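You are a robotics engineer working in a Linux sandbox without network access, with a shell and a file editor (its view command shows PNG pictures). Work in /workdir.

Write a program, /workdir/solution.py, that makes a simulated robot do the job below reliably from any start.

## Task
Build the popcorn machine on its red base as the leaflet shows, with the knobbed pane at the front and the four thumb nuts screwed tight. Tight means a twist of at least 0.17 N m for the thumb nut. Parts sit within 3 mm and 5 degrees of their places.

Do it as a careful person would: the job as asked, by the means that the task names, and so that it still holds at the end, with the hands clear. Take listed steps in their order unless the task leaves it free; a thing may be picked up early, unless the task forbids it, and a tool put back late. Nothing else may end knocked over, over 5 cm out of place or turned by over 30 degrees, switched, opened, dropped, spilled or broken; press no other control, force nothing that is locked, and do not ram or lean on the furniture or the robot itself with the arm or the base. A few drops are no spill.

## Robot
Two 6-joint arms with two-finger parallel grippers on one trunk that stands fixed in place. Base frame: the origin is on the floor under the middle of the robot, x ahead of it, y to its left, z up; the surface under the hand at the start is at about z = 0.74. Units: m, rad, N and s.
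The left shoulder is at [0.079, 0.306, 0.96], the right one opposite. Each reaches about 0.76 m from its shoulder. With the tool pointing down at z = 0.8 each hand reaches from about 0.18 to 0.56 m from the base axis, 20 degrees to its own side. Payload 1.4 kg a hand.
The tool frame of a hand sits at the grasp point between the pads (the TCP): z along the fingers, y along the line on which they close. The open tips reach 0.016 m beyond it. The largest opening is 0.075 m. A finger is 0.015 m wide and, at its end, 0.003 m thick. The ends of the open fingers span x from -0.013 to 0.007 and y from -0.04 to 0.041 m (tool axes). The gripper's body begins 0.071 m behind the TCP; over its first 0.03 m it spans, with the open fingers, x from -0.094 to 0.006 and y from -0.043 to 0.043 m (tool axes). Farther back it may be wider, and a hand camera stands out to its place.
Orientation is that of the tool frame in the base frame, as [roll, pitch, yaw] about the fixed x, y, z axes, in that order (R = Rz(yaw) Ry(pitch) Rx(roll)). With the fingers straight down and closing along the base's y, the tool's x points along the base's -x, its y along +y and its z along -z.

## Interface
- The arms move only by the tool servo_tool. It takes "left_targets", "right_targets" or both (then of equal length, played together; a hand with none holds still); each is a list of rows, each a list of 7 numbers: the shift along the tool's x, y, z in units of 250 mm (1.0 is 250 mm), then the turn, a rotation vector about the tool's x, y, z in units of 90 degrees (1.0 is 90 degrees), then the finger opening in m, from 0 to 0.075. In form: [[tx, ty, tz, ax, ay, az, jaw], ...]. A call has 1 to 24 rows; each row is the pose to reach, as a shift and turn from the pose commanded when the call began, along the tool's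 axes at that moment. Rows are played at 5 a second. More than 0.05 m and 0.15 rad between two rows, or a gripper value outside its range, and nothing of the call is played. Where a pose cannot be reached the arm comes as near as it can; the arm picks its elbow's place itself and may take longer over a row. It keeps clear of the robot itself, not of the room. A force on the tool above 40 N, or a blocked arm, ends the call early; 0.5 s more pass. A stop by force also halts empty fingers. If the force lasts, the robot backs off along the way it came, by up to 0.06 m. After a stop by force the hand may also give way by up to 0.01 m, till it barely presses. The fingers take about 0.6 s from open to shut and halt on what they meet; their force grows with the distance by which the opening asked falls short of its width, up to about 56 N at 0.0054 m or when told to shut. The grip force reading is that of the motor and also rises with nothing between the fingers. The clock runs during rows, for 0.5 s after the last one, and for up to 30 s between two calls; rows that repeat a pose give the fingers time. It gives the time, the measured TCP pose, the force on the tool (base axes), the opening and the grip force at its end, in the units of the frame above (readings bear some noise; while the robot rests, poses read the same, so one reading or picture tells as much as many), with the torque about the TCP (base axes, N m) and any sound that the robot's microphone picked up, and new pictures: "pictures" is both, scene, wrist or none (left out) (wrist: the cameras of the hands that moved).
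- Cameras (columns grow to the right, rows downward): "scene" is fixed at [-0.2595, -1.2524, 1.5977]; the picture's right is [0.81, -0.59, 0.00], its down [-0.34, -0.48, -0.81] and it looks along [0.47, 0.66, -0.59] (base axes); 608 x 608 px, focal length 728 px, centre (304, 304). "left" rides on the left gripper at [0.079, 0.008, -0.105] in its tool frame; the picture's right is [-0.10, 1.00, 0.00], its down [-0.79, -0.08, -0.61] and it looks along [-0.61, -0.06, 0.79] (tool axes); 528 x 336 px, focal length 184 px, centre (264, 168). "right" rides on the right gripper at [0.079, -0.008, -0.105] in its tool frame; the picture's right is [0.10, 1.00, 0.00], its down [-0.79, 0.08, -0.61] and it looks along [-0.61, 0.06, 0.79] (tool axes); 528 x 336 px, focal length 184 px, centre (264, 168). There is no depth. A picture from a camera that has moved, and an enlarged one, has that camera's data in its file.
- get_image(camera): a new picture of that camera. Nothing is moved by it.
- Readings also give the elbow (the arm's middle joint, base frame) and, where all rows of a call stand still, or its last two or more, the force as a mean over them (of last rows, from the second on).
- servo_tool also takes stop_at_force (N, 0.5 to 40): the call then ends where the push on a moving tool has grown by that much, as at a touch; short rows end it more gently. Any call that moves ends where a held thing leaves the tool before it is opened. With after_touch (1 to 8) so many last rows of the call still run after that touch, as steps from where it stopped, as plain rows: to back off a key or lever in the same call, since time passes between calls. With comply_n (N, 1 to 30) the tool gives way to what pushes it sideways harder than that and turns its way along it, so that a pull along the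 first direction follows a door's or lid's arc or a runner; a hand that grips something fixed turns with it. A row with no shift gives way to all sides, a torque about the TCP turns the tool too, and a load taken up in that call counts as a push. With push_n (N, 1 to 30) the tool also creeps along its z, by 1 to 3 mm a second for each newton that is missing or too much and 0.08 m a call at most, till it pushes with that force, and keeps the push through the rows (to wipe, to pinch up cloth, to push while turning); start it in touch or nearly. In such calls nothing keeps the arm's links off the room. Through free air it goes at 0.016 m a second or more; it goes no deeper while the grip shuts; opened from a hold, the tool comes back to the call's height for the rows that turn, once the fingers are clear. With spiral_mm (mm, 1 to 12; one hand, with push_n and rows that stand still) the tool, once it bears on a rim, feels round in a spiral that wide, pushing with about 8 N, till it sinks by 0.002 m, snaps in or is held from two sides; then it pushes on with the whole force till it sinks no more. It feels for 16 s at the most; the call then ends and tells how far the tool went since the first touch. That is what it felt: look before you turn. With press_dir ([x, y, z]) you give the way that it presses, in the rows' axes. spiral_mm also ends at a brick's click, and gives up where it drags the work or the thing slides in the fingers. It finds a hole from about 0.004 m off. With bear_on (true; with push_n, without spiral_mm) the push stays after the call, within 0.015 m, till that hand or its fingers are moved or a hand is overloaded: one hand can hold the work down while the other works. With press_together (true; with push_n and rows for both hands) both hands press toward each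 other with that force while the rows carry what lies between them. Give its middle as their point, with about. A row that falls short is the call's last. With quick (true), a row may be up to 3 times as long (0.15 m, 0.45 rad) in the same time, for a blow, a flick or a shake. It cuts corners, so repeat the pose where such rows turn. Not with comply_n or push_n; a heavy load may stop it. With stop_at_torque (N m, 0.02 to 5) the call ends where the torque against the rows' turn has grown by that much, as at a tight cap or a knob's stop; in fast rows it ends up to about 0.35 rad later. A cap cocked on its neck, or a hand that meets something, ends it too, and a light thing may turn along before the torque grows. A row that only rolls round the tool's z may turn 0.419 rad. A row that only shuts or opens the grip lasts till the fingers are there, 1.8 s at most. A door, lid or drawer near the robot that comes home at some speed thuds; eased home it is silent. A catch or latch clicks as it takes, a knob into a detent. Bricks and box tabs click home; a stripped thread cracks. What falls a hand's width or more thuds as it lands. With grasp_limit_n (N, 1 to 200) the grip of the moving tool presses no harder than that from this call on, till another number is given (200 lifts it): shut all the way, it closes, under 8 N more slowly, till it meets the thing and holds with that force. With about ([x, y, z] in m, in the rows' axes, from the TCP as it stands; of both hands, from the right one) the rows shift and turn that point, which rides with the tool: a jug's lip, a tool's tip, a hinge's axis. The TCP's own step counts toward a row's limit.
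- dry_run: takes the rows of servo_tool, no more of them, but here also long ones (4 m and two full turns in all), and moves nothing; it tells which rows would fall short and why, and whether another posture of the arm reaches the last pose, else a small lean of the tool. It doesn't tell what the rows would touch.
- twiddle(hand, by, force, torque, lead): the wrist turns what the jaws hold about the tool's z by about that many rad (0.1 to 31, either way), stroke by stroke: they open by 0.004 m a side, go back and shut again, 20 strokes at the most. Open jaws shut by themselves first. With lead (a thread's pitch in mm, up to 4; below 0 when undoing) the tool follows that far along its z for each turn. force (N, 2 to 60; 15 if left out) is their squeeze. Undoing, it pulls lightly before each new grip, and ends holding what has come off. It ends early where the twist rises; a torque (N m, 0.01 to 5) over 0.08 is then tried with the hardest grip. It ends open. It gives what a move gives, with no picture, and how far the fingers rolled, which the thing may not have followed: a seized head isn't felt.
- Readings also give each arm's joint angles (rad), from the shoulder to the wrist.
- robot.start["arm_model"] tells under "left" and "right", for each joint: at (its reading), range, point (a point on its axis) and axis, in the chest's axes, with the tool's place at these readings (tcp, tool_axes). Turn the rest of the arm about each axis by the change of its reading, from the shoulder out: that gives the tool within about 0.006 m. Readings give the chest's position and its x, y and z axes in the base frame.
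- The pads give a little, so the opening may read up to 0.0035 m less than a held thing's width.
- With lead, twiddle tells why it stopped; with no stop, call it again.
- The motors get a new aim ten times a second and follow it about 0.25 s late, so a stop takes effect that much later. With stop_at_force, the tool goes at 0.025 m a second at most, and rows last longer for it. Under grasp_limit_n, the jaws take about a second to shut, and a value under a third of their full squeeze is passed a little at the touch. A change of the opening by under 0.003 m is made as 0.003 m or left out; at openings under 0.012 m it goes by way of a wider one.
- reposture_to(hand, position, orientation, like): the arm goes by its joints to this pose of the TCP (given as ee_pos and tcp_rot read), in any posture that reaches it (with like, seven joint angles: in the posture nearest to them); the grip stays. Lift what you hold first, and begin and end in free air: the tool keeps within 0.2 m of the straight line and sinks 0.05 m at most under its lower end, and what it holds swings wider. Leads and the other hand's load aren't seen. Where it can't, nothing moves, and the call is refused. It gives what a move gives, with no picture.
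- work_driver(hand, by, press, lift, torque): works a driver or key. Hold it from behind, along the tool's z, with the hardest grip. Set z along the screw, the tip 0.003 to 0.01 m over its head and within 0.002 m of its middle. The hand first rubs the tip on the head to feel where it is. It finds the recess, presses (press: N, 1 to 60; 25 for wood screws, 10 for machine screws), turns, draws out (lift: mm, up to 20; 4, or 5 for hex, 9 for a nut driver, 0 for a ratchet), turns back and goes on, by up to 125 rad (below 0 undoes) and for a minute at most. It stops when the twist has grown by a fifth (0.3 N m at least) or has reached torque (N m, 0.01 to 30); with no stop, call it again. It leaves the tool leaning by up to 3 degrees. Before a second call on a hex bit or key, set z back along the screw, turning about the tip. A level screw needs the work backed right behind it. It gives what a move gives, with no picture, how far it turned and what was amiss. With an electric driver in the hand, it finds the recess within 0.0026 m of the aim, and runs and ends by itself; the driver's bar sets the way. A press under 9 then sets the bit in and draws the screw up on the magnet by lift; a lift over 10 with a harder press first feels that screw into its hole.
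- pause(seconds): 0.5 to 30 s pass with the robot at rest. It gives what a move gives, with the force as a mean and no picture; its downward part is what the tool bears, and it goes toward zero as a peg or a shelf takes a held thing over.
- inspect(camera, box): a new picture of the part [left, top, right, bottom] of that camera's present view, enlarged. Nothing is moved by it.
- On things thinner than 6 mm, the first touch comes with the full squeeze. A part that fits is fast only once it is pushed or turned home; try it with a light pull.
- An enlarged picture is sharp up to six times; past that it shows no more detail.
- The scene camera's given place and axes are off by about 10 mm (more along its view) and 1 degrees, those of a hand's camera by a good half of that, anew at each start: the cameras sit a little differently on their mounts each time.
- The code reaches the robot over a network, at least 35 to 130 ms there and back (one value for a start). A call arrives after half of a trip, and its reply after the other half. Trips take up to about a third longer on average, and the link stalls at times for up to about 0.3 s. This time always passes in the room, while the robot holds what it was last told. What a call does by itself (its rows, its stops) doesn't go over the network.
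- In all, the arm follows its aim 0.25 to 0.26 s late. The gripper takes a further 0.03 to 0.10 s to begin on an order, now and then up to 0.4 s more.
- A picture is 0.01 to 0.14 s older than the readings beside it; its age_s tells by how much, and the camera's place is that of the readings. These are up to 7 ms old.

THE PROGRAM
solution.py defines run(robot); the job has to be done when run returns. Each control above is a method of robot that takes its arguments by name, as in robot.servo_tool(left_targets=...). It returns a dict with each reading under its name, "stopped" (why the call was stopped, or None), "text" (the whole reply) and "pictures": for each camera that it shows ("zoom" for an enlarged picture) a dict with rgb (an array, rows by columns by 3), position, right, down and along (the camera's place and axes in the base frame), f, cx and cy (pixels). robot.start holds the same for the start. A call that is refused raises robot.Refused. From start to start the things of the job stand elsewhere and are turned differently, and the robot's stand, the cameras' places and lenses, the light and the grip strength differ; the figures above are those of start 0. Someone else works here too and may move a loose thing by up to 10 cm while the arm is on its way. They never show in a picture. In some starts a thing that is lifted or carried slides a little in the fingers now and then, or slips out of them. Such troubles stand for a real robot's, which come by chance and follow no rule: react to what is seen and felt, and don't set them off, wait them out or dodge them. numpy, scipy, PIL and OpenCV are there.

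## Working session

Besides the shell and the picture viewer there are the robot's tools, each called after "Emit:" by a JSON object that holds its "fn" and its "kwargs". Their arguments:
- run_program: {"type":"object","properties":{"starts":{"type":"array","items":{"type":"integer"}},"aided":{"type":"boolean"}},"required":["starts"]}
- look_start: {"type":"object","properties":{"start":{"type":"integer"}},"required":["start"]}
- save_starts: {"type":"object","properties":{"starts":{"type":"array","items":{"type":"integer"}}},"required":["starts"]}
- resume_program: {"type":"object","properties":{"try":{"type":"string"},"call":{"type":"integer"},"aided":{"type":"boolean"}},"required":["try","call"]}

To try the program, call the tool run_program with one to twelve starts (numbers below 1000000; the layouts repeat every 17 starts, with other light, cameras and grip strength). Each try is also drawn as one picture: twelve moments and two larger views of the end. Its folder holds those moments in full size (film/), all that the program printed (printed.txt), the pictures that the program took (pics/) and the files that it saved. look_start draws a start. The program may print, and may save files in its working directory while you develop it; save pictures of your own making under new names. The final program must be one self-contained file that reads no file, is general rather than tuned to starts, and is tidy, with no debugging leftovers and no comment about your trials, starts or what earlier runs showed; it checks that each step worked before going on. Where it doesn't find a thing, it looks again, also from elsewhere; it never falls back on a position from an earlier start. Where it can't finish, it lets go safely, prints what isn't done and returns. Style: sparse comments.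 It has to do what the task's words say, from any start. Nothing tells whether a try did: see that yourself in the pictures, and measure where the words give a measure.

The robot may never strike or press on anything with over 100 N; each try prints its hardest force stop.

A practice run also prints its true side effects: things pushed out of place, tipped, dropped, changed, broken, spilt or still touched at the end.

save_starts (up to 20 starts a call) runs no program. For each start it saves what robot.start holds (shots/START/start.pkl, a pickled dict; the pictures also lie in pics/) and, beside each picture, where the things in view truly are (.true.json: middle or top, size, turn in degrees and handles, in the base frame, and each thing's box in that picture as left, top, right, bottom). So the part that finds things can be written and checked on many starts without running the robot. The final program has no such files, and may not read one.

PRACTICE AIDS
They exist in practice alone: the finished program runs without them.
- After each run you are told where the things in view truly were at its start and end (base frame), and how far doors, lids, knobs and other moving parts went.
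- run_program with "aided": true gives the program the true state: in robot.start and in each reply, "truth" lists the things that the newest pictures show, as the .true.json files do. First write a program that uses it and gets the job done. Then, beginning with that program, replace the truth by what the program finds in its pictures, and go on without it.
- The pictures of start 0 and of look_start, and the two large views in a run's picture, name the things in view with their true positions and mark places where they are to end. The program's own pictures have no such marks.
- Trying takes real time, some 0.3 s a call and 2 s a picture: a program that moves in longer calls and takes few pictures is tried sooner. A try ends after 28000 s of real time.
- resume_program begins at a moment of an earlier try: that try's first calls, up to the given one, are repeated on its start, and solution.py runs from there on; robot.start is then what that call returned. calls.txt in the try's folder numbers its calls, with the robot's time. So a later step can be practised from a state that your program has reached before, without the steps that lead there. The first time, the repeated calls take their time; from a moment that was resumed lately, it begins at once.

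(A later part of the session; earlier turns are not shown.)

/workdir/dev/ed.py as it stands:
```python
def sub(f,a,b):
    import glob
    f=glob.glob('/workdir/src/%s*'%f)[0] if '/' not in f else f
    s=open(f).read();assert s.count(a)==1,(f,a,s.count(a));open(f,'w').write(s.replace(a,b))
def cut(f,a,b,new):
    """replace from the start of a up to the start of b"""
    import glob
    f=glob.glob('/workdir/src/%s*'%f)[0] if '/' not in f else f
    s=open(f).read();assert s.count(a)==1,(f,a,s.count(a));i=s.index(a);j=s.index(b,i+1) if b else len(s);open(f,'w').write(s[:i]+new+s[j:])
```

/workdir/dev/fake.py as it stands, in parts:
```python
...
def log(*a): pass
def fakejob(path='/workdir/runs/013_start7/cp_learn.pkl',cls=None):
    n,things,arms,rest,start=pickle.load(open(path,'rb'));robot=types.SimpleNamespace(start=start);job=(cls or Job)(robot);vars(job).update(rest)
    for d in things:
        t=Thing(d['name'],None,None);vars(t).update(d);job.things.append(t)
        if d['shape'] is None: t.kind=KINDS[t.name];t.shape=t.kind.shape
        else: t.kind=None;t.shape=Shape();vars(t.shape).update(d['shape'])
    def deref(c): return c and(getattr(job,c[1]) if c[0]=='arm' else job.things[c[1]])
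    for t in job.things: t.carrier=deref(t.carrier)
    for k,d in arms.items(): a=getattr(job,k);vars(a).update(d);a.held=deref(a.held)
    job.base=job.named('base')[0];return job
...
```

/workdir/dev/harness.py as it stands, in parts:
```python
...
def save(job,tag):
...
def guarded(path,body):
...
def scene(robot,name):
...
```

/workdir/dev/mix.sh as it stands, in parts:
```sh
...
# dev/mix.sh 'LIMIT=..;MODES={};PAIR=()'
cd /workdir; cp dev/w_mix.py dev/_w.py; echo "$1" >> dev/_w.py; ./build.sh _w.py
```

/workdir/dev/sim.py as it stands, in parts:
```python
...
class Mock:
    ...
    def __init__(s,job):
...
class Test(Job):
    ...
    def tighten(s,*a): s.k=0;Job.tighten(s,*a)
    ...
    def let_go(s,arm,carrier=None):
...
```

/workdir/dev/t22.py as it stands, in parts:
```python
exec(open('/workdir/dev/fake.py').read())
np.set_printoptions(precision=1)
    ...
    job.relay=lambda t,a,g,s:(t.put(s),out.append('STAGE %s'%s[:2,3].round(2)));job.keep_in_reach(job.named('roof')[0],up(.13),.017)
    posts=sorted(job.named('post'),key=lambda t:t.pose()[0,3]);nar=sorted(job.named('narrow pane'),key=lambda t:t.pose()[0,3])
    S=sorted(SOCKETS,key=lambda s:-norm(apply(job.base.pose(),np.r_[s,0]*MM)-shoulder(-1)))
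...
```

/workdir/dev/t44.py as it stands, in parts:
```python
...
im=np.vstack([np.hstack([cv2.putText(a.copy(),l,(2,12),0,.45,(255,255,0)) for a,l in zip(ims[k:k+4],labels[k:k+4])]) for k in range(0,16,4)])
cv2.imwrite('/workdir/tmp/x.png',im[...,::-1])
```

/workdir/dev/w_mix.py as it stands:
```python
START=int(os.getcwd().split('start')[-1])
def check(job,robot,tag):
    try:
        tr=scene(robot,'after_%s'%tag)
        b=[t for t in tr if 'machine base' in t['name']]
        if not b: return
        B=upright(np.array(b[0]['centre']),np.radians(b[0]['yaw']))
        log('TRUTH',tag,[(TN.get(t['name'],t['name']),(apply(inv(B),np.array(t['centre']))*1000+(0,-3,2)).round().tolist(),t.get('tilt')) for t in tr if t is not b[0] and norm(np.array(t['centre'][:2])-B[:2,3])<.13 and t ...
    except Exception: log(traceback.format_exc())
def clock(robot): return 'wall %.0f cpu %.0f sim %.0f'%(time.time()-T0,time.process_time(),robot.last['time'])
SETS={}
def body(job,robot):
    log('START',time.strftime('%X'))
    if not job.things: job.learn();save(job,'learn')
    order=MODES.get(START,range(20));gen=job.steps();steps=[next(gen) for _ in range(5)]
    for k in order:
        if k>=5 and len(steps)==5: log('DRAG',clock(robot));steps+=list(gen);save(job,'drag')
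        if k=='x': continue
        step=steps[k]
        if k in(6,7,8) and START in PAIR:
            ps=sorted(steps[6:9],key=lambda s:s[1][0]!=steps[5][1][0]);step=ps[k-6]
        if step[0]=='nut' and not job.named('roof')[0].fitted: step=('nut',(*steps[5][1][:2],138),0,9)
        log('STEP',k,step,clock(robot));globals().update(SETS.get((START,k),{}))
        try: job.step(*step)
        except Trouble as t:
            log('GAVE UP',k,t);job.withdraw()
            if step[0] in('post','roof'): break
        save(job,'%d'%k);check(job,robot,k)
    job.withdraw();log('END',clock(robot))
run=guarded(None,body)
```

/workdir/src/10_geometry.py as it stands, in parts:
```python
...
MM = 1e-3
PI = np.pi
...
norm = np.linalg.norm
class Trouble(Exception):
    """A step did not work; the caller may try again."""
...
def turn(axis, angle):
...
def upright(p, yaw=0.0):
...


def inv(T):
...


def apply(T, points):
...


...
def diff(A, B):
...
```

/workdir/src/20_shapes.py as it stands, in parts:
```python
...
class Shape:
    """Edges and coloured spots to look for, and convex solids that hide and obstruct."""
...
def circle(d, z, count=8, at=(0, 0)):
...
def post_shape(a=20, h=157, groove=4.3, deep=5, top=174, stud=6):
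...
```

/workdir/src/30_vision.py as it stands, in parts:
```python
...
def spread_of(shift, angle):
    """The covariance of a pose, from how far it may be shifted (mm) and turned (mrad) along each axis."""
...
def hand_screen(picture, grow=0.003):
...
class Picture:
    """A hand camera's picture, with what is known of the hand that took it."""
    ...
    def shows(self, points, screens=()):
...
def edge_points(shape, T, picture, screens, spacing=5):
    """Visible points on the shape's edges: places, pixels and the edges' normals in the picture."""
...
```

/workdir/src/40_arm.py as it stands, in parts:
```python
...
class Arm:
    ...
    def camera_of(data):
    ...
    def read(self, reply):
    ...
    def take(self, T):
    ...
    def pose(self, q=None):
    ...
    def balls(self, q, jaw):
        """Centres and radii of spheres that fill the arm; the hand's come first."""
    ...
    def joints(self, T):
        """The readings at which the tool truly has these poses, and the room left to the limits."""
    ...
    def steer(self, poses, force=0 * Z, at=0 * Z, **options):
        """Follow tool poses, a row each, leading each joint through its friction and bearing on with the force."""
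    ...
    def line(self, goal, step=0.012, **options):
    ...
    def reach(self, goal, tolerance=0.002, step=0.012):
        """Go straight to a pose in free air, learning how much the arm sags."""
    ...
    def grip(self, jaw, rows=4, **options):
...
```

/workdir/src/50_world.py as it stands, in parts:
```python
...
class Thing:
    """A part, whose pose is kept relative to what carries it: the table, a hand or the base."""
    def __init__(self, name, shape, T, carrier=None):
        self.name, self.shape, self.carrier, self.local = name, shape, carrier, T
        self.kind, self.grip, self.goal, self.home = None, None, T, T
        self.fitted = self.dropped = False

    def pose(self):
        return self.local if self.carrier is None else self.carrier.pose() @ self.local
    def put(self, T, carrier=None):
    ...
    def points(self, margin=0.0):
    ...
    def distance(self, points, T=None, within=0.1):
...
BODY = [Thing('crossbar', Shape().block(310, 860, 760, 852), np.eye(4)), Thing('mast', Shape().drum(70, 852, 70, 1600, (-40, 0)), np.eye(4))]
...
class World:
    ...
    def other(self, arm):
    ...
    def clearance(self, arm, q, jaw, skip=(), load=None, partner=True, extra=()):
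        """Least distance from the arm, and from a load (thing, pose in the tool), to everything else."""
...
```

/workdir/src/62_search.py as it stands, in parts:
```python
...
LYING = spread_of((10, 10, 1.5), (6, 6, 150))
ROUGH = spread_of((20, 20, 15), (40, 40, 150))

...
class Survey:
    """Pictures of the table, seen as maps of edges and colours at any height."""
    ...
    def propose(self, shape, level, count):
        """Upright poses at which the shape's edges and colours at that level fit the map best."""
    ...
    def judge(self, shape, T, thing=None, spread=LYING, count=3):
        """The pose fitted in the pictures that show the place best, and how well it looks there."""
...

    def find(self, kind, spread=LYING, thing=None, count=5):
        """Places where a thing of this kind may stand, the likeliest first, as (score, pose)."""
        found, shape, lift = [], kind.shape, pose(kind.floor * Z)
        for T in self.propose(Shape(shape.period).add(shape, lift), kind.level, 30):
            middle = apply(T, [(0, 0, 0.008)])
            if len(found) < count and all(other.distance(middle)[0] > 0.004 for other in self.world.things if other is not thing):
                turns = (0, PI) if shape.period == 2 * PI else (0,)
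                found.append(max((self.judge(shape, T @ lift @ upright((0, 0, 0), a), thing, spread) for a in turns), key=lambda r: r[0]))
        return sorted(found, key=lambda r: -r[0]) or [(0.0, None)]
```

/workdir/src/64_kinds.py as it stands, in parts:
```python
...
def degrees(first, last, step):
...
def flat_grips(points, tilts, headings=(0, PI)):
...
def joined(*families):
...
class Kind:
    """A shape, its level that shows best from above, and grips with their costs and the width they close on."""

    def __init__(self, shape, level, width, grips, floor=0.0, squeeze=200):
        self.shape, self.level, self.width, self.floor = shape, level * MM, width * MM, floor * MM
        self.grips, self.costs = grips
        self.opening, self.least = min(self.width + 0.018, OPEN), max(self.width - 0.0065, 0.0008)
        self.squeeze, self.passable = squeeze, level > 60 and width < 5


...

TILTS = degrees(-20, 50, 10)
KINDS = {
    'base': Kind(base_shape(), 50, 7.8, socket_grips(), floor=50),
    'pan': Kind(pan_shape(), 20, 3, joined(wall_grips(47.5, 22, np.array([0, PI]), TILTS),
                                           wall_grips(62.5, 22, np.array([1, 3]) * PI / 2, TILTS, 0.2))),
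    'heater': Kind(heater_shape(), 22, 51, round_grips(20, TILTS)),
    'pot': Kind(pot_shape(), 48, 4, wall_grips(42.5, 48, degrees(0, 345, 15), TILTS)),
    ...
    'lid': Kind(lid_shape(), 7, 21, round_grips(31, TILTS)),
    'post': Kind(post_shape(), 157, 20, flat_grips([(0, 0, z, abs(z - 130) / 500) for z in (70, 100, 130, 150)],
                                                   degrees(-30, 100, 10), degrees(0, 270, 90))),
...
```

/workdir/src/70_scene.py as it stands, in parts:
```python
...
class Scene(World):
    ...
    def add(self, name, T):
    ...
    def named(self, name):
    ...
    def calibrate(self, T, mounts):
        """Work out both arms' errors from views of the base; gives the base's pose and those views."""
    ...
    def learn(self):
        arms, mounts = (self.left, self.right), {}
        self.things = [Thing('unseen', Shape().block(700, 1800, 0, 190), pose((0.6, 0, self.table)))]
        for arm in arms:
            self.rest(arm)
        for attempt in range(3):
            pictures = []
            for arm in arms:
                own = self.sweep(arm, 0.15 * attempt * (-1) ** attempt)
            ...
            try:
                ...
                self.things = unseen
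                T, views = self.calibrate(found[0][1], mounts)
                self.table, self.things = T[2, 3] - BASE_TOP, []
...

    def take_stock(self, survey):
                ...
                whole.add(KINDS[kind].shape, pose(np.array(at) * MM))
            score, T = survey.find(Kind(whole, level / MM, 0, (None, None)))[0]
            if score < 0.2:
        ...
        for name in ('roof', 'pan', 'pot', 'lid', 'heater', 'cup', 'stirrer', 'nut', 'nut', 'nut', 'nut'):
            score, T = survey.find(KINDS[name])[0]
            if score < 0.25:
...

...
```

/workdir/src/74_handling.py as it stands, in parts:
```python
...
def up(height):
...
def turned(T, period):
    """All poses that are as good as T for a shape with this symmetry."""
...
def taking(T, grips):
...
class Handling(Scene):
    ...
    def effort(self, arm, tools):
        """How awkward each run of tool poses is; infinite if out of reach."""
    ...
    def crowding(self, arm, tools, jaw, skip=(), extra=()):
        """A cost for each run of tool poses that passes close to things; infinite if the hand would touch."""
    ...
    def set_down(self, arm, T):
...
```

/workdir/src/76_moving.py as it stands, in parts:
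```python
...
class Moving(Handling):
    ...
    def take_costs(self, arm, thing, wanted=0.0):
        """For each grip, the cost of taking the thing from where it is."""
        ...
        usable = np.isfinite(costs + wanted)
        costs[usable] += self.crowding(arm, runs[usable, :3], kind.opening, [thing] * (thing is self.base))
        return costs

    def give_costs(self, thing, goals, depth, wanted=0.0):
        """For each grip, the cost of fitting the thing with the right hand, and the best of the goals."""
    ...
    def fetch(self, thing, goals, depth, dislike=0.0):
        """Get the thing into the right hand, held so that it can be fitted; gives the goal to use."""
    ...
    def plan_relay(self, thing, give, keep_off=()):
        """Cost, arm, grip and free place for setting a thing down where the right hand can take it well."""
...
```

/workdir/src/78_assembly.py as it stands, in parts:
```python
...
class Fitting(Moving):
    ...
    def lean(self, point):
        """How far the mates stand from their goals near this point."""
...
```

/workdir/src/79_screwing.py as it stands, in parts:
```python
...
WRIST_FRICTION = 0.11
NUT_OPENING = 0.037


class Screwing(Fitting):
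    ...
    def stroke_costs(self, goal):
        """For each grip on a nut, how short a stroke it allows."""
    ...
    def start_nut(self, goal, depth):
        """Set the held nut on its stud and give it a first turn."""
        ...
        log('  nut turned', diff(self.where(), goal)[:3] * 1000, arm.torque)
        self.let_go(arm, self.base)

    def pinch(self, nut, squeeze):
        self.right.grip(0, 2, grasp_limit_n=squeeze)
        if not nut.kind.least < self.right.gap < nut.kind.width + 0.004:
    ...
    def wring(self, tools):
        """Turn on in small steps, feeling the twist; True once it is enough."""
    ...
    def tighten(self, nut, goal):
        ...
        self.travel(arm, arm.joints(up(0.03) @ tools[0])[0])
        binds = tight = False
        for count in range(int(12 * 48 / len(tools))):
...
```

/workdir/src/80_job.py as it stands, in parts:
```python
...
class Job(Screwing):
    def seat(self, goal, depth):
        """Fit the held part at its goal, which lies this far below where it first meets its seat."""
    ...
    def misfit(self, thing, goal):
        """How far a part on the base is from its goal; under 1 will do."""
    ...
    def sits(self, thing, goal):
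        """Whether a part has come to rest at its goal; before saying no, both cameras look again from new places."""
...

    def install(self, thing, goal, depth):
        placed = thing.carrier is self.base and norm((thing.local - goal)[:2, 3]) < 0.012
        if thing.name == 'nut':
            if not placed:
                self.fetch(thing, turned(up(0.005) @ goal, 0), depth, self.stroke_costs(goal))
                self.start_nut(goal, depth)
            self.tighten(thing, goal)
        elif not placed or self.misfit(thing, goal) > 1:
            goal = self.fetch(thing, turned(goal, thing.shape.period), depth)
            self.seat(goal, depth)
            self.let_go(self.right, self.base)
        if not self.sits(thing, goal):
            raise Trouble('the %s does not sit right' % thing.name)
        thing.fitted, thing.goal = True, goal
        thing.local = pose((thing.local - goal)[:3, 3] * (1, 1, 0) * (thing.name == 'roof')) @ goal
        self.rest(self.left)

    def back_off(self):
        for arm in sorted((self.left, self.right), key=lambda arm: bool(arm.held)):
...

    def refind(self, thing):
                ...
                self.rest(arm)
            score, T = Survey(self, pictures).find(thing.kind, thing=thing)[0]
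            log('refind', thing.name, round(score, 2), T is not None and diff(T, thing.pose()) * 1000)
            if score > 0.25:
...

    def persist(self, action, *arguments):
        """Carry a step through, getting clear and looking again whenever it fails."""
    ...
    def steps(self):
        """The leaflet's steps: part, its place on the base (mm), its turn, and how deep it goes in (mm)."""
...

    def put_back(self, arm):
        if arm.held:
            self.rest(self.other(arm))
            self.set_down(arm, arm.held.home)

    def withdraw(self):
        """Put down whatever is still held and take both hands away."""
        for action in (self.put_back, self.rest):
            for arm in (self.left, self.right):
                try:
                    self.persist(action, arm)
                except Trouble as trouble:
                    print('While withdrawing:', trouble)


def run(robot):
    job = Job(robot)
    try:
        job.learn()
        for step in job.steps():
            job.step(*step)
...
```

```bash
cd /workdir; sed -n 1,236p src/20_shapes.py
```

```text
# ---------------------------------------------------------------- shapes (sizes in mm)

class Shape:
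    """Edges and coloured spots to look for, and convex solids that hide and obstruct."""

    def __init__(self, period=0.0):
        self.period = period
        self.lines = np.zeros((0, 2, 3))
        self.cones = np.zeros((0, 6))
        self.spots = np.zeros((0, 4))
        self.solids = np.zeros((0, 14, 4))
        self.opaque = np.zeros(0, bool)
        self.hull = np.zeros((0, 3))

    def path(self, points, closed=False):
        points = np.asarray(points, float) * MM
        pairs = np.stack([points, np.roll(points, -1, 0)], 1)
        self.lines = np.concatenate([self.lines, pairs if closed else pairs[:-1]])
        return self

    def rect(self, a, b, z, at=(0, 0)):
        return self.path(np.c_[CORNERS * (a / 2, b / 2) + at, [z] * 4], True)

    def ring(self, d, z, at=(0, 0)):
        return self.path(turn(2, np.arange(48) * PI / 24) @ (d * 0.5007, 0, z) + (*at, 0), True)

    def solid(self, planes, points, opaque=True):
        planes = np.resize(np.asarray(planes, float), (14, 4)) * (1, 1, 1, MM)
        self.solids = np.concatenate([self.solids, [planes / norm(planes[:, :3], axis=1, keepdims=True)]])
        self.opaque = np.append(self.opaque, opaque)
        self.hull = np.concatenate([self.hull, np.asarray(points) * MM])
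        return self

    def block(self, a, b, z0, z1, at=(0, 0), opaque=True):
        low, high = np.array([at[0] - a / 2, at[1] - b / 2, z0]), np.array([at[0] + a / 2, at[1] + b / 2, z1])
        points = grid(*(np.linspace(l, h, 2 + int((h - l) / 25)) for l, h in zip(low, high))).T
        return self.solid(np.r_[np.c_[np.eye(3), high], np.c_[-np.eye(3), -low]], points, opaque)

    def box(self, a, b, z0, z1, at=(0, 0)):
        for x, y in CORNERS * (a / 2, b / 2) + at:
            self.path([(x, y, z0), (x, y, z1)])
        return self.block(a, b, z0, z1, at).rect(a, b, z0, at).rect(a, b, z1, at)

    def outline(self, d0, z0, d1, z1, at=(0, 0)):
        self.cones = np.r_[self.cones, [np.array([*at, d0 / 2, z0, d1 / 2, z1]) * MM]]
        return self

    def drum(self, d0, z0, d1, z1, at=(0, 0)):
        ways, slope = turn(2, np.arange(12) * PI / 6) @ X, (d0 - d1) * 0.48 / (z1 - z0)
        sides = np.c_[ways + slope * Z, ways[:, :2] @ at + d0 * 0.48 + slope * z0]
        points = np.r_[ways * d0 / 2 + (*at, z0), ways * d1 / 2 + (*at, z1)]
        return self.solid(np.r_[sides, [(0, 0, 1, z1), (0, 0, -1, -z0)]], points)

    def cone(self, d0, z0, d1, z1, at=(0, 0)):
        return self.outline(d0, z0, d1, z1, at).drum(d0, z0, d1, z1, at)

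    def tube(self, d, wall, z0, z1):
        stave = Shape().block(wall * 0.5, (d - wall) * 0.2, z0, z1 - 0.3, (d / 2 - wall * 0.62, 0))
        for k in range(16):
            self.add(stave, upright((0, 0, 0), k * PI / 8))
        return self

    def paint(self, colour, points):
        points = np.reshape(points, (-1, 3)) * MM
        self.spots = np.r_[self.spots, np.c_[points, [COLOURS.index(colour)] * len(points)]]
        return self

    def add(self, other, T=np.eye(4), edges=True):
        normals = other.solids[..., :3] @ T[:3, :3].T
        solids = np.concatenate([normals, other.solids[..., 3:] + normals @ T[:3, 3:]], -1)
        self.solids, self.opaque = np.r_[self.solids, solids], np.r_[self.opaque, other.opaque]
        self.hull = np.r_[self.hull, apply(T, other.hull)]
        if edges:
            cones = other.cones + np.array([0, 0, 0, 1, 0, 1]) * T[2, 3]
            cones[:, :2] = cones[:, :2] @ T[:2, :2].T + T[:2, 3]
            self.cones, self.lines = np.r_[self.cones, cones], np.r_[self.lines, apply(T, other.lines)]
            self.spots = np.r_[self.spots, np.c_[apply(T, other.spots[:, :3]), other.spots[:, 3]]]
        return self

    def segments(self, eye):
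        x, y, r0, z0, r1, z1 = self.cones.T
        ratio = (r0 + (r1 - r0) * (eye[2] - z0) / (z1 - z0)) / np.hypot(eye[0] - x, eye[1] - y)
        out = [self.lines]
        for way in (-1, 1):
            a = np.arctan2(eye[1] - y, eye[0] - x) + way * np.arccos(np.clip(ratio, -1, 1))
            ends = [np.c_[x + r * np.cos(a), y + r * np.sin(a), z] for r, z in ((r0, z0), (r1, z1))]
            out.append(np.stack([ends[0], np.where(abs(ratio)[:, None] < 1, ends[1], ends[0])], 1))
        return np.concatenate(out)

    def hides(self, points, eye, grow):
        solids = self.solids[self.opaque]
        room = solids[..., 3:] + grow - solids[..., :3] @ points.T
        rate = solids[..., :3] @ (eye - points).T
        reach = room / np.where(abs(rate) < 1e-9, 1e-9, rate)
        enter, leave = np.where(rate <= -1e-9, reach, 0).max(1), np.where(rate > -1e-9, reach, 1).min(1)
        return (np.maximum(enter, 0) < np.minimum(leave, 1)).any(0)

    def distance(self, points):
        return (self.solids[..., :3] @ points.T - self.solids[..., 3:]).max(1).min(0)


COLOURS = ('red', 'gold', 'black', 'cream', 'steel')
SOCKETS = CORNERS * (80, 65)
BASE_TOP = 0.05
CAMERA = 29


def circle(d, z, count=8, at=(0, 0)):
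    return turn(2, np.arange(count) * 2 * PI / count) @ (d / 2, 0, z) + (*at, 0)


def base_shape(a=196, b=166, socket=20.4, ra=130.3, rb=100.3, top=54.5, boss=21.7, z1=12.3, z2=19.5, d3=12, pin=7.8, la=170.9, l0=40, l1=5.1):
    shape = Shape(PI).block(a, b, -50, -4).rect(a, b, 0).rect(ra, rb, 0)
    for (i, j), at in zip(CORNERS, SOCKETS):
        shape.rect(socket, socket, 0, at).path([(i * a / 2, j * b / 2, 0), (i * a / 2, j * b / 2, -44)])
        if i == j:
            shape.block(a, 33, -4, 0, (0, j * 66.5)).block(33, b, -4, 0, (i * 81.5, 0))
    shape.cone(boss, -2, boss, z1).cone(boss, z1, d3, z2).cone(pin, z2, pin, top - 4).cone(pin, top - 3, 4, top)
    shape.path([(-la / 2, -83.3, -l0), (-la / 2, -83.3, -l1), (la / 2, -83.3, -l1), (la / 2, -83.3, -l0)])

    return shape.paint('red', grid((-50, -17, 17, 50), (-66, 66), [0]).T).paint('red', grid((-82, 82), (-30, 0, 30), [0]).T)


def pan_shape(a=128, b=98, h=20, ia=122, ib=92, hole=25, floor=2.5):
    shape = Shape(PI).rect(a, b, h).rect(ia, ib, h).rect(a, b, 0).ring(hole, floor).block(a, b, 0, floor)
    for i, j in CORNERS:
        shape.path([(i * a / 2, j * b / 2, 0), (i * a / 2, j * b / 2, h)])
        if i == j:
            shape.block(3, b, 0, h, (i * (a - 3) / 2, 0)).block(a, 3, 0, h, (0, j * (b - 3) / 2))
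    return shape.paint('steel', grid((-40, 40), (-25, 0, 25), [floor]).T)


def heater_shape(d=50, h=22, hole=23, coil=52):
    shape = Shape().drum(d, 0, d, h).outline(coil, 4, coil, 18).ring(d, h).ring(hole, h).ring(d, 0)
    return shape.paint('black', circle(37, h))


def pot_shape(d=88, h=48, inner=82, hole=9, floor=3):
    shape = Shape().ring(d, h).ring(inner, h).ring(hole, floor).drum(d, 0, d, floor).outline(d, 5, d, h)
    return shape.tube(d, 3, 0, h).paint('steel', circle(50, floor)).paint('steel', circle(d, 30))


def stirrer_shape(d=18, h=34, bore=9, r=36, t=3, z0=1, z1=8):
    shape = Shape(2 * PI / 3).cone(d, 0, d, h).ring(d, h).ring(bore, h).paint('gold', circle(13.5, h, 6))
    blade = Shape().box(r - 9, t, z0, z1, ((r + 9) / 2, 0)).paint('gold', grid((15, 23, 31), [0], [z1]).T)
    for k in range(3):
        shape.add(blade, upright((0, 0, 0), k * 2 * PI / 3))
    return shape.paint('gold', circle(d, 18, 6))


def lid_shape(d=92, z=7, knob=21.5, h=31, z0=14, kt=18):
    shape = Shape().ring(d, z).drum(d, z - 2, d, z).drum(d, z, knob, z0).cone(knob, z0, knob, h - 2).ring(knob, z0).ring(kt, h)
    return shape.paint('black', circle(9, h, 6)).paint('black', circle(knob, 22, 6)).paint('steel', circle(70, z + 3))


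def roof_shape(a=202, b=172, t=8, hole=8, cup=42, cy=36, ha=118, hb=16, hy=-10, h=28, sa=111, sb=5):
    shape = Shape(2 * PI).block(a, b, 0, t).ring(cup, t, (0, cy))
    for z, i in itertools.product((0, t), (-1, 1)):
        shape.path([(i * a / 2, 9 - b / 2, z), (i * a / 2, b / 2 - 9, z)])
        shape.path([(9 - a / 2, i * b / 2, z), (a / 2 - 9, i * b / 2, z)])
    for at in SOCKETS:
        shape.ring(hole, t, at)
    shape.box(ha, hb, t, h, (0, hy)).rect(sa, sb, h, (0, hy)).paint('gold', grid((-45, -15, 15, 45), (hy - 5, hy + 5), [h]).T)
    return shape.paint('red', grid((-85, -45, 45, 85), (-75, -45, 45, 75), [t]).T)


def post_shape(a=20, h=157, groove=4.3, deep=5, top=174, stud=6):
    face = Shape()
    edge = [(a / 2, groove / 2), (a / 2, a / 2), (groove / 2, a / 2)]
    for x, y in edge:
        face.path([(x, y, 0), (x, y, h)])
    face.path([(*p, h) for p in [(a / 2 - deep, groove / 2)] + edge + [(groove / 2, a / 2 - deep)]])
    face.path([(*p, 0) for p in edge]).paint('gold', grid([a / 2], (-6, 6), (60, 100, 140)).T)
    shape = Shape(PI / 2).block(a, a, 0, h).block(stud, stud, h, top, opaque=False).outline(stud, h, stud, top - 2).ring(stud - 2, top)
    for k in range(4):
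        shape.add(face, upright((0, 0, 0), k * PI / 2))
    return shape.paint('gold', circle(18, h, 4) @ turn(2, PI / 4))


def stud_shape(d=5.9, z=7.4, tip=3.9, h=9):
    shape = Shape().cone(d, -1, d, z).cone(d, z, tip, h).ring(tip, h)
    return shape.paint('steel', circle(d, 4)).paint('steel', circle(2, h, 4))


def pane_shape(a, knob=False, t=3, h=129):
    shape = Shape(2 * PI if knob else PI).block(a, t, 0, h, opaque=False)
    for z0, z1 in ((0, 12), (16, 18.2)):
        shape.box(a, t, z0, z1).box(a, t, h - z1, h - z0)
    for x, y in CORNERS * (a / 2, t / 2):
        shape.path([(x, y, 18.2), (x, y, h - 18.2)])
    if knob:
        shape.block(16, 12, 55, 75, (0, -7.5))
    shape.hull = grid(np.linspace(-a / 2, a / 2, 6), (-t / 2, t / 2), np.linspace(0, h, 6)).T * MM
    return shape.paint('red', grid(np.linspace(1 - a / 2, a / 2 - 1, 6), [0], [6, h - 6, h]).T)


def sign_shape(a=110, t=4, h=62):
    return Shape(2 * PI).box(a, t, 0, h).paint('gold', grid((-45, -15, 15, 45), [0], [h - 4]).T)


def nut_shape(d=24.6, z0=4, z1=14.3, collar=17, h=17.8):
    shape = Shape().cone(d, z0, d, z1).ring(d, z0).ring(d, z1).cone(collar, 0, collar, z0).ring(collar, 0)
    return shape.drum(d, z1, 10, h - 0.5).paint('gold', circle(14, h - 1, 6)).paint('gold', circle(d, 9))


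def cup_shape(d=40.5, h=42, inner=36, flange=53.2, f0=18.3, f1=21):
    shape = Shape().cone(d - 1, f1, d, h).ring(d, h).ring(inner, h).cone(flange, f0, flange, f1).ring(flange, f0).ring(flange, f1)
    return shape.drum(d - 3, 0, d - 1, f0).paint('cream', circle(38, h)).paint('cream', circle(d, 32))


def pane_rack(a=165, b=232, h=27, y=97):
    return Shape(2 * PI).box(a, b, 0, h, (0, y))


def post_rack(a=44, b=230, h=26, y=0):
    return Shape(PI).box(a, b, 0, h, (0, y))


def finger_edges(jaw, t0=1.1, t1=1.9, t2=3.46, t3=4.98, t4=5.74, t5=12, t6=19, x0=-6.7, x1=-18.65, x2=-29.3, x3=-45.3, g2=0.7, g3=1.75, xt=5.5):
    shape = Shape()
    for way in (-1, 1):
        outer = [(xt, 0, 16), (xt, t0, 16), (7, t1, 13.5), (7, t2, 3), (7, t3, -5), (7, t4, -12), (7, t5, -28), (7, t6, -45)]
        inner = [(x0, 0, 16), (x1, 0, 3), (x2, g2, -8), (x3, g3, -25)]
        for points in [outer] + [inner] * (jaw > 0.015):
            shape.path(((np.array(points) + Y * jaw / 2 / MM) * (1, way, 1)) @ turn(1, 0.0235) + (1.0, 0, -0.3))
    return shape


def hand_solids(jaw):
    shape = Shape().block(100, 88, -86, -57, (-44, 0)).drum(60, -195, 60, -86, (-44, 0))
    for way in (-1, 1):
        inner = jaw / 2 / MM
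        for slope, width in ((0.15, 4.2), (0.4, 1.0)):
            planes = [(1, 0, 0, 7), (0, 0, 1, 16), (0, 0, -1, 62), (-1, 0, 1, 22), (-1, 0, 0, 94),
                      (0, -way, 0, -inner), (0, way, slope, inner + width)]
            shape.solid(planes, [(0, way * inner, 0)])
```

View /workdir/runs/031_start21/trouble_0154.jpg

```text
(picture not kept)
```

```bash
cd /workdir; cp -r src src_bak8; python - <<'E'
exec(open('dev/ed.py').read())
# resting poses
sub('64','''    def __init__(self, shape, level, width, grips, floor=0.0, squeeze=200):
        self.shape, self.level, self.width, self.floor = shape, level * MM, width * MM, floor * MM
''','''    def __init__(self, shape, level, width, grips, floor=0.0, squeeze=200, fallen=None):
        self.shape, self.level, self.width, self.floor, self.fallen = shape, level * MM, width * MM, floor * MM, fallen
''')
sub('64','''TILTS = degrees(-20, 50, 10)
''','''def post_grips():
    """Grips across a standing post, and shallow ones for a post that lies on the table."""
    headings = degrees(0, 270, 90)
    shallow, costs = flat_grips([(0, 0, z, 1.5) for z in (60, 90, 120)], degrees(40, 100, 10), headings)
    return joined(flat_grips([(0, 0, z, abs(z - 130) / 500) for z in (70, 100, 130, 150)], degrees(-30, 100, 10), headings),
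                  (shallow @ pose(-0.0095 * Z), costs))


TILTS = degrees(-20, 50, 10)
''')
cut('64',"    'post': Kind(post_shape()","    'narrow pane'","    'post': Kind(post_shape(), 157, 20, post_grips(), fallen=pose((0, 0.08, 0.01), turn(0, PI / 2))),\n")
sub('62','''ROUGH = spread_of''','''TUMBLED = spread_of((10, 10, 8), (80, 80, 100))
ROUGH = spread_of''')
cut('62','''    def find(self, kind''',None,'''    def find(self, kind, spread=LYING, thing=None, fallen=False):
        """The likeliest place where a thing of this kind stands, or lies if it has fallen, as (score, pose)."""
        found, shape, rest = [], kind.shape, kind.fallen if fallen else pose(kind.floor * Z)
        outline = Shape(2 * PI if fallen else shape.period).add(shape, rest)
        for T in self.propose(outline, kind.width if fallen else kind.level, 30):
            middle = apply(T, [(0, 0, 0.008 + 0.02 * fallen)])
            if len(found) < 5 and all(other.distance(middle)[0] > 0.004 for other in self.world.things if other is not thing):
                turns = (0, PI) if outline.period == 2 * PI else (0,)
                found.append(max((self.judge(shape, T @ upright((0, 0, 0), a) @ rest, thing, spread) for a in turns), key=lambda r: r[0]))
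        return max(found, key=lambda r: r[0], default=(0.0, None))


''')
sub('70',"T, views = self.calibrate(found[0][1], mounts)","T, views = self.calibrate(found[1], mounts)")
sub('70',"0, (None, None)))[0]","0, (None, None)))")
sub('70',"survey.find(KINDS[name])[0]","survey.find(KINDS[name])")
sub('80',"""            score, T = Survey(self, pictures).find(thing.kind, thing=thing)[0]
""","""            survey = Survey(self, pictures)
            score, T = survey.find(thing.kind, thing=thing)
            if thing.kind.fallen is not None:
                score, T = max((score, T), survey.find(thing.kind, TUMBLED, thing, True), key=lambda found: found[0])
""")
# nuts
sub('50',"        self.fitted = self.dropped = False\n","        self.fitted = self.dropped = False\n        self.turns = 0.0\n")
cut('80',"    def install(self","    def back_off",'''    def install(self, thing, goal, depth):
        if thing.name == 'nut':
            if thing.carrier is not self.base or not thing.turns:
                self.fetch(thing, turned(up(0.005) @ goal, 0), depth, self.stroke_costs(goal))
                self.start_nut(goal, depth)
            self.tighten(thing, goal)
        elif thing.carrier is not self.base or self.misfit(thing, goal) > 1:
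            goal = self.fetch(thing, turned(goal, thing.shape.period), depth)
            self.seat(goal, depth)
            self.let_go(self.right, self.base)
        if thing.turns < RUN_DOWN and not self.sits(thing, goal):
            raise Trouble('the %s does not sit right' % thing.name)
        thing.fitted, thing.goal = True, goal
        thing.local = pose((thing.local - goal)[:3, 3] * (1, 1, 0) * (thing.name in ('roof', 'nut'))) @ goal
        self.rest(self.left)

''')
sub('79',"NUT_OPENING = 0.037\n","NUT_OPENING = 0.037\nRUN_DOWN = 4.5\n")
sub('79',"""        self.let_go(arm, self.base)

    def pinch""","""        self.let_go(arm, self.base)
        nut.turns = len(poses) / 48

    def pinch""")
cut('79',"        binds = tight = False",None,'''        binds = bound = tight = False
        for count in range(int(12 * 48 / len(tools))):
            if norm(diff(arm.pose(), tools[0])[:3]) > 0.002:
                arm.reach(tools[0], 0.002, 0.006)
            self.pinch(nut, 200 if binds else 14)
            if binds:
                tight, bound, binds = self.wring(tools), True, False
            else:
                binds = not arm.steer(tools[1:], -0.7 * Z, stop_at_torque=0.1) or arm.torque[2] > WRIST_FRICTION + 0.1
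                log('  stroke', count, len(tools), round(arm.torque[2], 2), round(arm.gap * 1000, 1), diff(arm.pose(), tools[-1]) * 1000)
            done = norm(diff(tools, arm.pose())[:, 3:], axis=1).argmin()
            nut.turns += done / 48
            arm.grip(NUT_OPENING, 3)
            if tight:
                break
            arm.steer(tools[done::-1])
        arm.line(up(0.03) @ arm.pose())
        nut.local = pose(self.lean(goal[:3, 3]) + 0.003 * Z * (not bound)) @ goal
        log('turns', nut.turns, tight)
        if not tight:
            nut.turns *= bound
            raise Trouble('the nut did not come tight')
''')
cut('80',"    def put_back(self","def run(robot)",'''    def put_back(self, arm):
        """Set a held thing down where it was taken, or failing that on whatever is below it."""
        if arm.held and self.doubt < 0.3:
            self.rest(self.other(arm))
            self.set_down(arm, arm.held.home)
        elif arm.held:
            arm.line(up(self.table - arm.held.points()[:, 2].min()) @ arm.pose(), 0.005, stop_at_force=8)
            self.let_go(arm)

    def withdraw(self):
        """Put down whatever is still held and take both hands away."""
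        for action in (self.put_back, self.rest):
            for arm in (self.left, self.right):
                try:
                    self.persist(action, arm)
                except Trouble as trouble:
                    print('While withdrawing:', trouble)


''')
open('dev/w_mix.py','w').write('''
START=int(os.getcwd().split('start')[-1])
def check(job,robot,tag):
    try:
        tr=scene(robot,'after_%s'%tag)
        b=[t for t in tr if 'machine base' in t['name']]
        if not b: return
        B=upright(np.array(b[0]['centre']),np.radians(b[0]['yaw']))
        log('TRUTH',tag,[(TN.get(t['name'],t['name']),(apply(inv(B),np.array(t['centre']))*1000+(0,-3,2)).round().tolist(),t.get('tilt')) for t in tr if t is not b[0] and norm(np.array(t['centre'][:2])-B[:2,3])<.13 and t['centre'][2]>.79])
    except Exception: log(traceback.format_exc())
def clock(robot): return 'wall %.0f cpu %.0f sim %.0f'%(time.time()-T0,time.process_time(),robot.last['time'])
SETS={};DROP={};NOW=[0];_pick=Job.pick
def pick(s,arm,thing,*a):
    _pick(s,arm,thing,*a)
    if DROP.pop((START,NOW[0]),0):
        log('TEST DROP');arm.line(up(.03)@arm.pose());arm.grip(.05);arm.line(up(.12)@arm.pose());thing.local=inv(arm.pose())@up(-.12)@thing.pose();arm.grip(0,6)
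Job.pick=pick
def body(job,robot):
    log('START',time.strftime('%X'))
    if not job.things: job.learn();save(job,'learn')
    order=MODES.get(START,range(20))
    for k,step in enumerate(job.steps()):
        if k==5: save(job,'drag')
        if k>max(order): break
        if k not in order: continue
        NOW[0]=k;log('STEP',k,step[:1],clock(robot));globals().update(SETS.get((START,k),{}))
        try: job.step(*step)
        except Trouble as t:
            log('GAVE UP',k,t);job.withdraw()
            if step[0] in('post','roof'): break
            if step[0]=='nut':
                for n in job.named('nut'): n.fitted=n.fitted or n.carrier is job.base
        save(job,'%d'%k);check(job,robot,k)
    job.withdraw();log('END',clock(robot))
run=guarded(None,body)
''')
s=open('dev/fake.py').read()
s=s.replace("t=Thing(d['name'],None,None);vars(t).update(d)","t=Thing(d['name'],None,None);vars(t).update(d)")
E
grep -n "find(" src/*.py dev/t2*.py | head; grep -n "calibrate(found" -B3 -A3 src/70_scene.py; ls runs/031_start21/ | head -40
```

```text
src/62_search.py:81:    def find(self, kind, spread=LYING, thing=None, fallen=False):
src/70_scene.py:120:                found = Survey(self, [p for p in pictures if p.arm is self.right]).find(KINDS['base'], ROUGH)
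src/70_scene.py:137:            score, T = survey.find(Kind(whole, level / MM, 0, (None, None)))
src/70_scene.py:145:            score, T = survey.find(KINDS[name])
src/80_job.py:75:    def refind(self, thing):
src/80_job.py:105:            score, T = survey.find(thing.kind, thing=thing)
src/80_job.py:107:                score, T = max((score, T), survey.find(thing.kind, TUMBLED, thing, True), key=lambda found: found[0])
src/80_job.py:123:                    self.refind(lost)
119-            try:
120-                found = Survey(self, [p for p in pictures if p.arm is self.right]).find(KINDS['base'], ROUGH)
121-                self.things = unseen
122:                T, views = self.calibrate(found[1], mounts)
123-                self.table, self.things = T[2, 3] - BASE_TOP, []
124-                self.base = self.add('base', self.facing(T, pictures + views))
125-                self.take_stock(Survey(self, pictures))
calls.txt
cp_drag.pkl
cp_learn.pkl
cp_trouble_0093.pkl
cp_trouble_0155.pkl
cp_trouble_0236.pkl
cp_trouble_0311.pkl
cp_trouble_0386.pkl
cp_trouble_0461.pkl
cp_trouble_0536.pkl
cp_trouble_0611.pkl
cp_trouble_0686.pkl
film
film.png
fits
log.txt
lost_101.png
lost_162.png
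lost_167.png
lost_238.png
lost_243.png
lost_313.png
lost_318.png
lost_388.png
lost_393.png
lost_463.png
lost_468.png
lost_538.png
lost_543.png
lost_613.png
lost_618.png
lost_96.png
pics
printed.txt
solution.py
trouble_0092.jpg
trouble_0154.jpg
trouble_0235.jpg
trouble_0310.jpg
trouble_0385.jpg
```

```bash
cd /workdir; ls runs/031_start21/pics | sed -n 1,400p | grep -E "^(1[5-9]|20)[0-9]" | tr '\n' ' ' | cut -c1-900; ls runs/031_start21/pics | wc -l; grep -E "^ *(16[0-9]|17[0-9]|18[0-9]|19[0-9]|20[0-3])\b" runs/031_start21/calls.txt | cut -c1-60 | head -30; f=$(ls runs/031_start21/pics/*.json | sed -n 100p); echo $f; cat $f | cut -c1-500; sed -n 1,60p src/30_vision.py
```

```text
165_zoom.json 165_zoom.png 168_zoom.json 168_zoom.png 170_zoom.json 170_zoom.png 178_zoom.json 178_zoom.png 180_scene.json 180_scene.png 187_zoom.json 187_zoom.png 189_zoom.json 189_zoom.png 193_zoom.json 193_zoom.png 194_zoom.json 194_zoom.png 199_zoom.json 199_zoom.png 200_zoom.json 200_zoom.png 202_zoom.json 202_zoom.png 203_zoom.json 203_zoom.png 205_zoom.json 205_zoom.png 206_zoom.json 206_zoom.png 208_zoom.json 208_zoom.png 209_zoom.json 209_zoom.png 
758
160 263.1 s servo_tool
161 266.5 s servo_tool
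162 266.6 s inspect
163 266.6 s inspect
164 270.3 s servo_tool
165 275.9 s servo_tool
166 277.3 s servo_tool
167 277.4 s inspect
168 277.5 s inspect
169 283.4 s servo_tool
170 284.7 s servo_tool
171 288.7 s servo_tool
172 288.8 s inspect
173 288.8 s inspect
174 290.6 s servo_tool
175 290.7 s inspect
176 290.8 s inspect
177 293.2 s servo_tool
178 293.3 s inspect
179 293.4 s inspect
180 295.2 s servo_tool
181 295.3 s inspect
182 295.3 s inspect
183 299.4 s servo_tool
184 301.1 s servo_tool
185 303.1 s servo_tool
186 303.2 s inspect
187 303.3 s inspect
188 305.1 s servo_tool
189 305.2 s inspect
runs/031_start21/pics/252_zoom.json
{"position": [0.2307, -0.4133, 1.156], "right": [0.4492, 0.8927, -0.0359], "down": [0.4345, -0.1833, 0.8818], "along": [0.7806, -0.4118, -0.4703], "f": 367.5, "cx": 42.2, "cy": 336.0, "age_s": 0.104}
# ---------------------------------------------------------------- pictures

def spread_of(shift, angle):
    """The covariance of a pose, from how far it may be shifted (mm) and turned (mrad) along each axis."""
    return np.diag(np.r_[np.ones(3) * shift, np.ones(3) * angle] * MM) ** 2


def unhidden(points, eye, screens):
    seen = np.ones(len(points), bool)
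    for shape, T, grow in screens:
        back = inv(T)
        seen[seen] = ~shape.hides(apply(back, points[seen]), apply(back, eye), grow)
    return seen


def hand_screen(picture, grow=0.003):
    return [(hand_solids(picture.jaw), picture.tool, grow)]


class Picture:
    """A hand camera's picture, with what is known of the hand that took it."""

    def __init__(self, data, arm):
        self.rgb, self.f, self.arm = data['rgb'], data['f'], arm
        self.centre = np.array([data['cx'], data['cy']]) - 0.5
        self.size = np.array(self.rgb.shape[1::-1])
        self.q, self.jaw = arm.q.copy(), arm.gap
        self.smooth = cv2.GaussianBlur(self.rgb.astype(np.float32), (0, 0), 0.7)
        self.place()

    def place(self):
        self.tool = self.arm.pose(self.q)
        self.T = self.tool @ self.arm.mount

    def project(self, points):
        local = apply(inv(self.T), points)
        return self.centre + self.f * local[..., :2] / np.maximum(local[..., 2:], MM)

    def shows(self, points, screens=()):
        pixels = self.project(points)
        seen = (pixels > 3).all(1) & (pixels < self.size - 4).all(1)
        seen[seen] = unhidden(points[seen], self.T[:3, 3], screens)
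        return seen

    def sample(self, pixels):
        pixels = pixels.astype(np.float32)
        return cv2.remap(self.smooth, pixels[..., 0], pixels[..., 1], cv2.INTER_LINEAR, borderMode=cv2.BORDER_REPLICATE)


def edge_points(shape, T, picture, screens, spacing=5):
    """Visible points on the shape's edges: places, pixels and the edges' normals in the picture."""
    ends = apply(T, shape.segments(apply(inv(T), picture.T[:3, 3])))
    pixels = picture.project(ends)
    along = pixels[:, 1] - pixels[:, 0]
    ahead = (apply(inv(picture.T), ends)[..., 2] > 0.01).all(1)
    counts = np.minimum(norm(along, axis=1), 3000) * ahead / spacing
    total = np.r_[0, np.cumsum(counts)]
    marks = np.arange(0.5, total[-1])
    index = np.searchsorted(total, marks) - 1
    share = ((marks - total[index]) / counts[index])[:, None]
```

```bash
cd /workdir; cat > dev/t50.py <<'E'
exec(open('/workdir/dev/fake.py').read())
import json
np.set_printoptions(precision=1,suppress=True)
d='/workdir/runs/031_start21/'
job=fakejob(d+'cp_trouble_0236.pkl');job.doubt=0
pics=[]
for f in sorted(glob.glob(d+'pics/*_zoom.json'),key=lambda f:int(f.split('/')[-1].split('_')[0])):
    n=int(f.split('/')[-1].split('_')[0])
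    if not 186<=n<=228: continue
    data=json.load(open(f));data['rgb']=cv2.imread(f[:-4]+'png')[...,::-1].copy()
    arm=job.left if data['position'][1]>.12 else job.right
    T=arm.camera_of(data)@inv(arm.given_mount);arm.aim=None;arm.take(T);arm.gap=.075
    pics.append(Picture(data,arm))
print(len(pics))
th=min(job.named('post'),key=lambda t:t.pose()[0,3]);print(th.pose()[:3,3]*1000)
s=Survey(job,pics);t0=time.time()
print(s.find(th.kind,thing=th)[0])
sc,T=s.find(th.kind,TUMBLED,th,True);print(sc,T[:3,3]*1000,T[:3,2]*1000,T[:3,0]*1000,time.time()-t0)
best=sorted(pics,key=lambda p:-p.shows(apply(T,th.shape.hull),hand_screen(p)).mean()/norm(p.T[:3,3]-T[:3,3]))[:3]
ims=[]
for p in best:
    im=p.rgb.copy()
    for u,v in edge_points(th.shape,T,p,[],6)[1]: cv2.circle(im,(int(u*16),int(v*16)),9,(0,255,255),-1,cv2.LINE_AA,4)
    ims.append(im[::-1,::-1,::-1])
cv2.imwrite('/workdir/tmp/x.png',np.hstack(ims))
th.put(T)
def log(*a): print(*a)
for arm in (job.left,job.right): c=job.take_costs(arm,th);print(arm.name,c.min(),np.isfinite(c).sum())
goals=turned(upright(np.array((80,65,-27))*MM,0),PI/2)
ideal,_=job.give_costs(th,goals,.027);p=job.plan_relay(th,ideal);print(p and p[0])
E
python dev/t50.py
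```

```text
22
[392.4 171.1 738.1]
0.04291302140343031
0.43749462805186523 [353.7 154.  747.6] [-945.6 -325.1    8.8] [ 324.8 -942.8   74.5] 6.175364255905151
left inf 0
right inf 0
None
```

View /workdir/tmp/x.png

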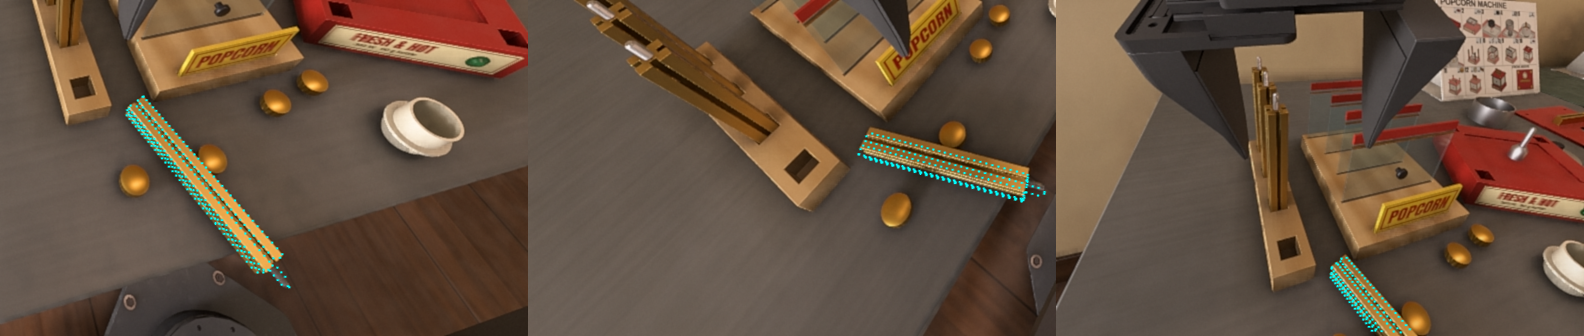

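```bash
cd /workdir; cat > dev/t51.py <<'E'
exec(open('/workdir/dev/fake.py').read())
np.set_printoptions(precision=0,suppress=True)
job=fakejob('/workdir/runs/031_start21/cp_trouble_0236.pkl');job.doubt=0
th=min(job.named('post'),key=lambda t:t.pose()[0,3])
T=upright((.3537,.154,job.table),np.arctan2(-.9428,.3248))@pose((0,0,.01),turn(0,PI/2));th.put(T);print(T[:3,2]*1000,job.table)
for arm in (job.left,job.right):
    runs=taking(T,th.kind.grips);e=job.effort(arm,runs);ok=np.flatnonzero(np.isfinite(e)&(th.kind.costs>1))
    q=arm.joints(runs[ok,:3])[0];c=job.clearance(arm,q.reshape(-1,6),th.kind.opening,partner=False).reshape(-1,3)
    for k in np.argsort(-c.min(1))[:5]:
        b=arm.balls(q[k,2],th.kind.opening);g=th.kind.grips[ok[k]]
        print(arm.name,g[:3,3]*1000,round(np.degrees(np.arccos(-g[2,2]))),c[k]*1000,'table',round(((b[0][:,2]-b[1]).min()-job.table)*1000,1),[(t.name,round((t.distance(b[0])-b[1]).min()*1000)) for t in job.things+BODY if (t.distance(b[0])-b[1]).min()<.008])
E
python dev/t51.py; grep -n "^def tool" -A8 src/10_geometry.py
```

```text
[-945. -326.    0.] 0.7381332840882743
left [ 0.  9. 62.] 80 [ 6.  7. -5.] table 2.5 [('nut', -4), ('nut', -5), ('shoulder', -83)]
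left [ 0. 10. 90.] 90 [ 6. -4. -6.] table 3.5 [('nut', -6), ('crossbar', 7), ('shoulder', -83)]
left [ 0.  9. 63.] 70 [-16.  -7.  -6.] table 1.7 [('nut', -6), ('nut', -4), ('shoulder', -83)]
left [  0.   9. 118.] 100 [  7. -10. -18.] table 2.6 [('crossbar', -6), ('shoulder', -83)]
left [ 0.  9. 92.] 80 [-17. -22. -17.] table 2.5 [('nut', -5), ('crossbar', -5), ('shoulder', -83)]
112:def tool(p, heading=0.0, pitch=0.0, roll=0.0):
113-    """Tool pose: fingers down, then pitched towards the heading and rolled."""
114-    return pose(p, turn(2, heading) @ turn(1, PI - np.asarray(pitch)) @ turn(2, roll))
115-
116-
117-# ---------------------------------------------------------------- kinematics
118-
119-AXES = (2, 1, 1, 1, 0, 2)
120-LINKS = np.array([(0, 0, 0), (20, 0, 0), (0, 0, 264), (-60, 0, 245), (0, 0, 74), (0, 0, 0)]) * MM
```

```bash
cd /workdir; python - <<'E'
exec(open('dev/ed.py').read())
sub('64',"for z in (60, 90, 120)], degrees(40, 100, 10)","for z in (60, 80, 100, 120, 140)], degrees(40, 100, 10)")
sub('76',"""        costs[usable] += self.crowding(arm, runs[usable, :3], kind.opening, [thing] * (thing is self.base))
""","""        brushed = [nut for nut in self.named('nut') if not nut.fitted and thing.pose()[2, 2] < 0.5 and self.doubt > 0.3]
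        costs[usable] += self.crowding(arm, runs[usable, :3], kind.opening, [thing] * (thing is self.base) + brushed)
""")
E
cat >> dev/t51.py <<'E'
def log(*a): print(*a)
for job.doubt in (0.2,.4):
    for arm in (job.left,job.right): c=job.take_costs(arm,th);print(arm.name,c.min(),np.isfinite(c).sum())
    goals=turned(upright(np.array((80,65,-27))*MM,0),PI/2)
    ideal,_=job.give_costs(th,goals,.027);p=job.plan_relay(th,ideal);print(p and p[0])
E
python dev/t51.py | tail -8;  (timeout 550 python dev/sim.py 029_start20/cp_drag.pkl 8) 2>&1 | grep -v "^   " | cut -c1-200
```

```text
left [  0.  10. 100.] 90 [ -1. -13. -14.] table 3.5 [('nut', 1), ('crossbar', -2), ('shoulder', -83)]
left [ 0.  9. 63.] 70 [-16.  -7.  -6.] table 1.7 [('nut', -6), ('nut', -4), ('shoulder', -83)]
left inf 0
right inf 0
None
left 3.443445575217236 2
right inf 0
None
8 post cpu 12 sim 80 pics 20 calls 33
9 narrow pane cpu 7 sim 81 pics 21 calls 48
10 narrow pane cpu 5 sim 115 pics 22 calls 62
11 wide pane cpu 3 sim 80 pics 21 calls 48
12 knobbed pane cpu 4 sim 79 pics 21 calls 48
13 roof cpu 2 sim 44 pics 16 calls 18
14 nut cpu 5 sim 106 pics 16 calls 43
15 nut cpu 5 sim 120 pics 16 calls 49
16 nut cpu 4 sim 114 pics 16 calls 48
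17 nut cpu 4 sim 112 pics 16 calls 47
18 cup cpu 3 sim 46 pics 16 calls 19
19 sign cpu 5 sim 100 pics 22 calls 55
```

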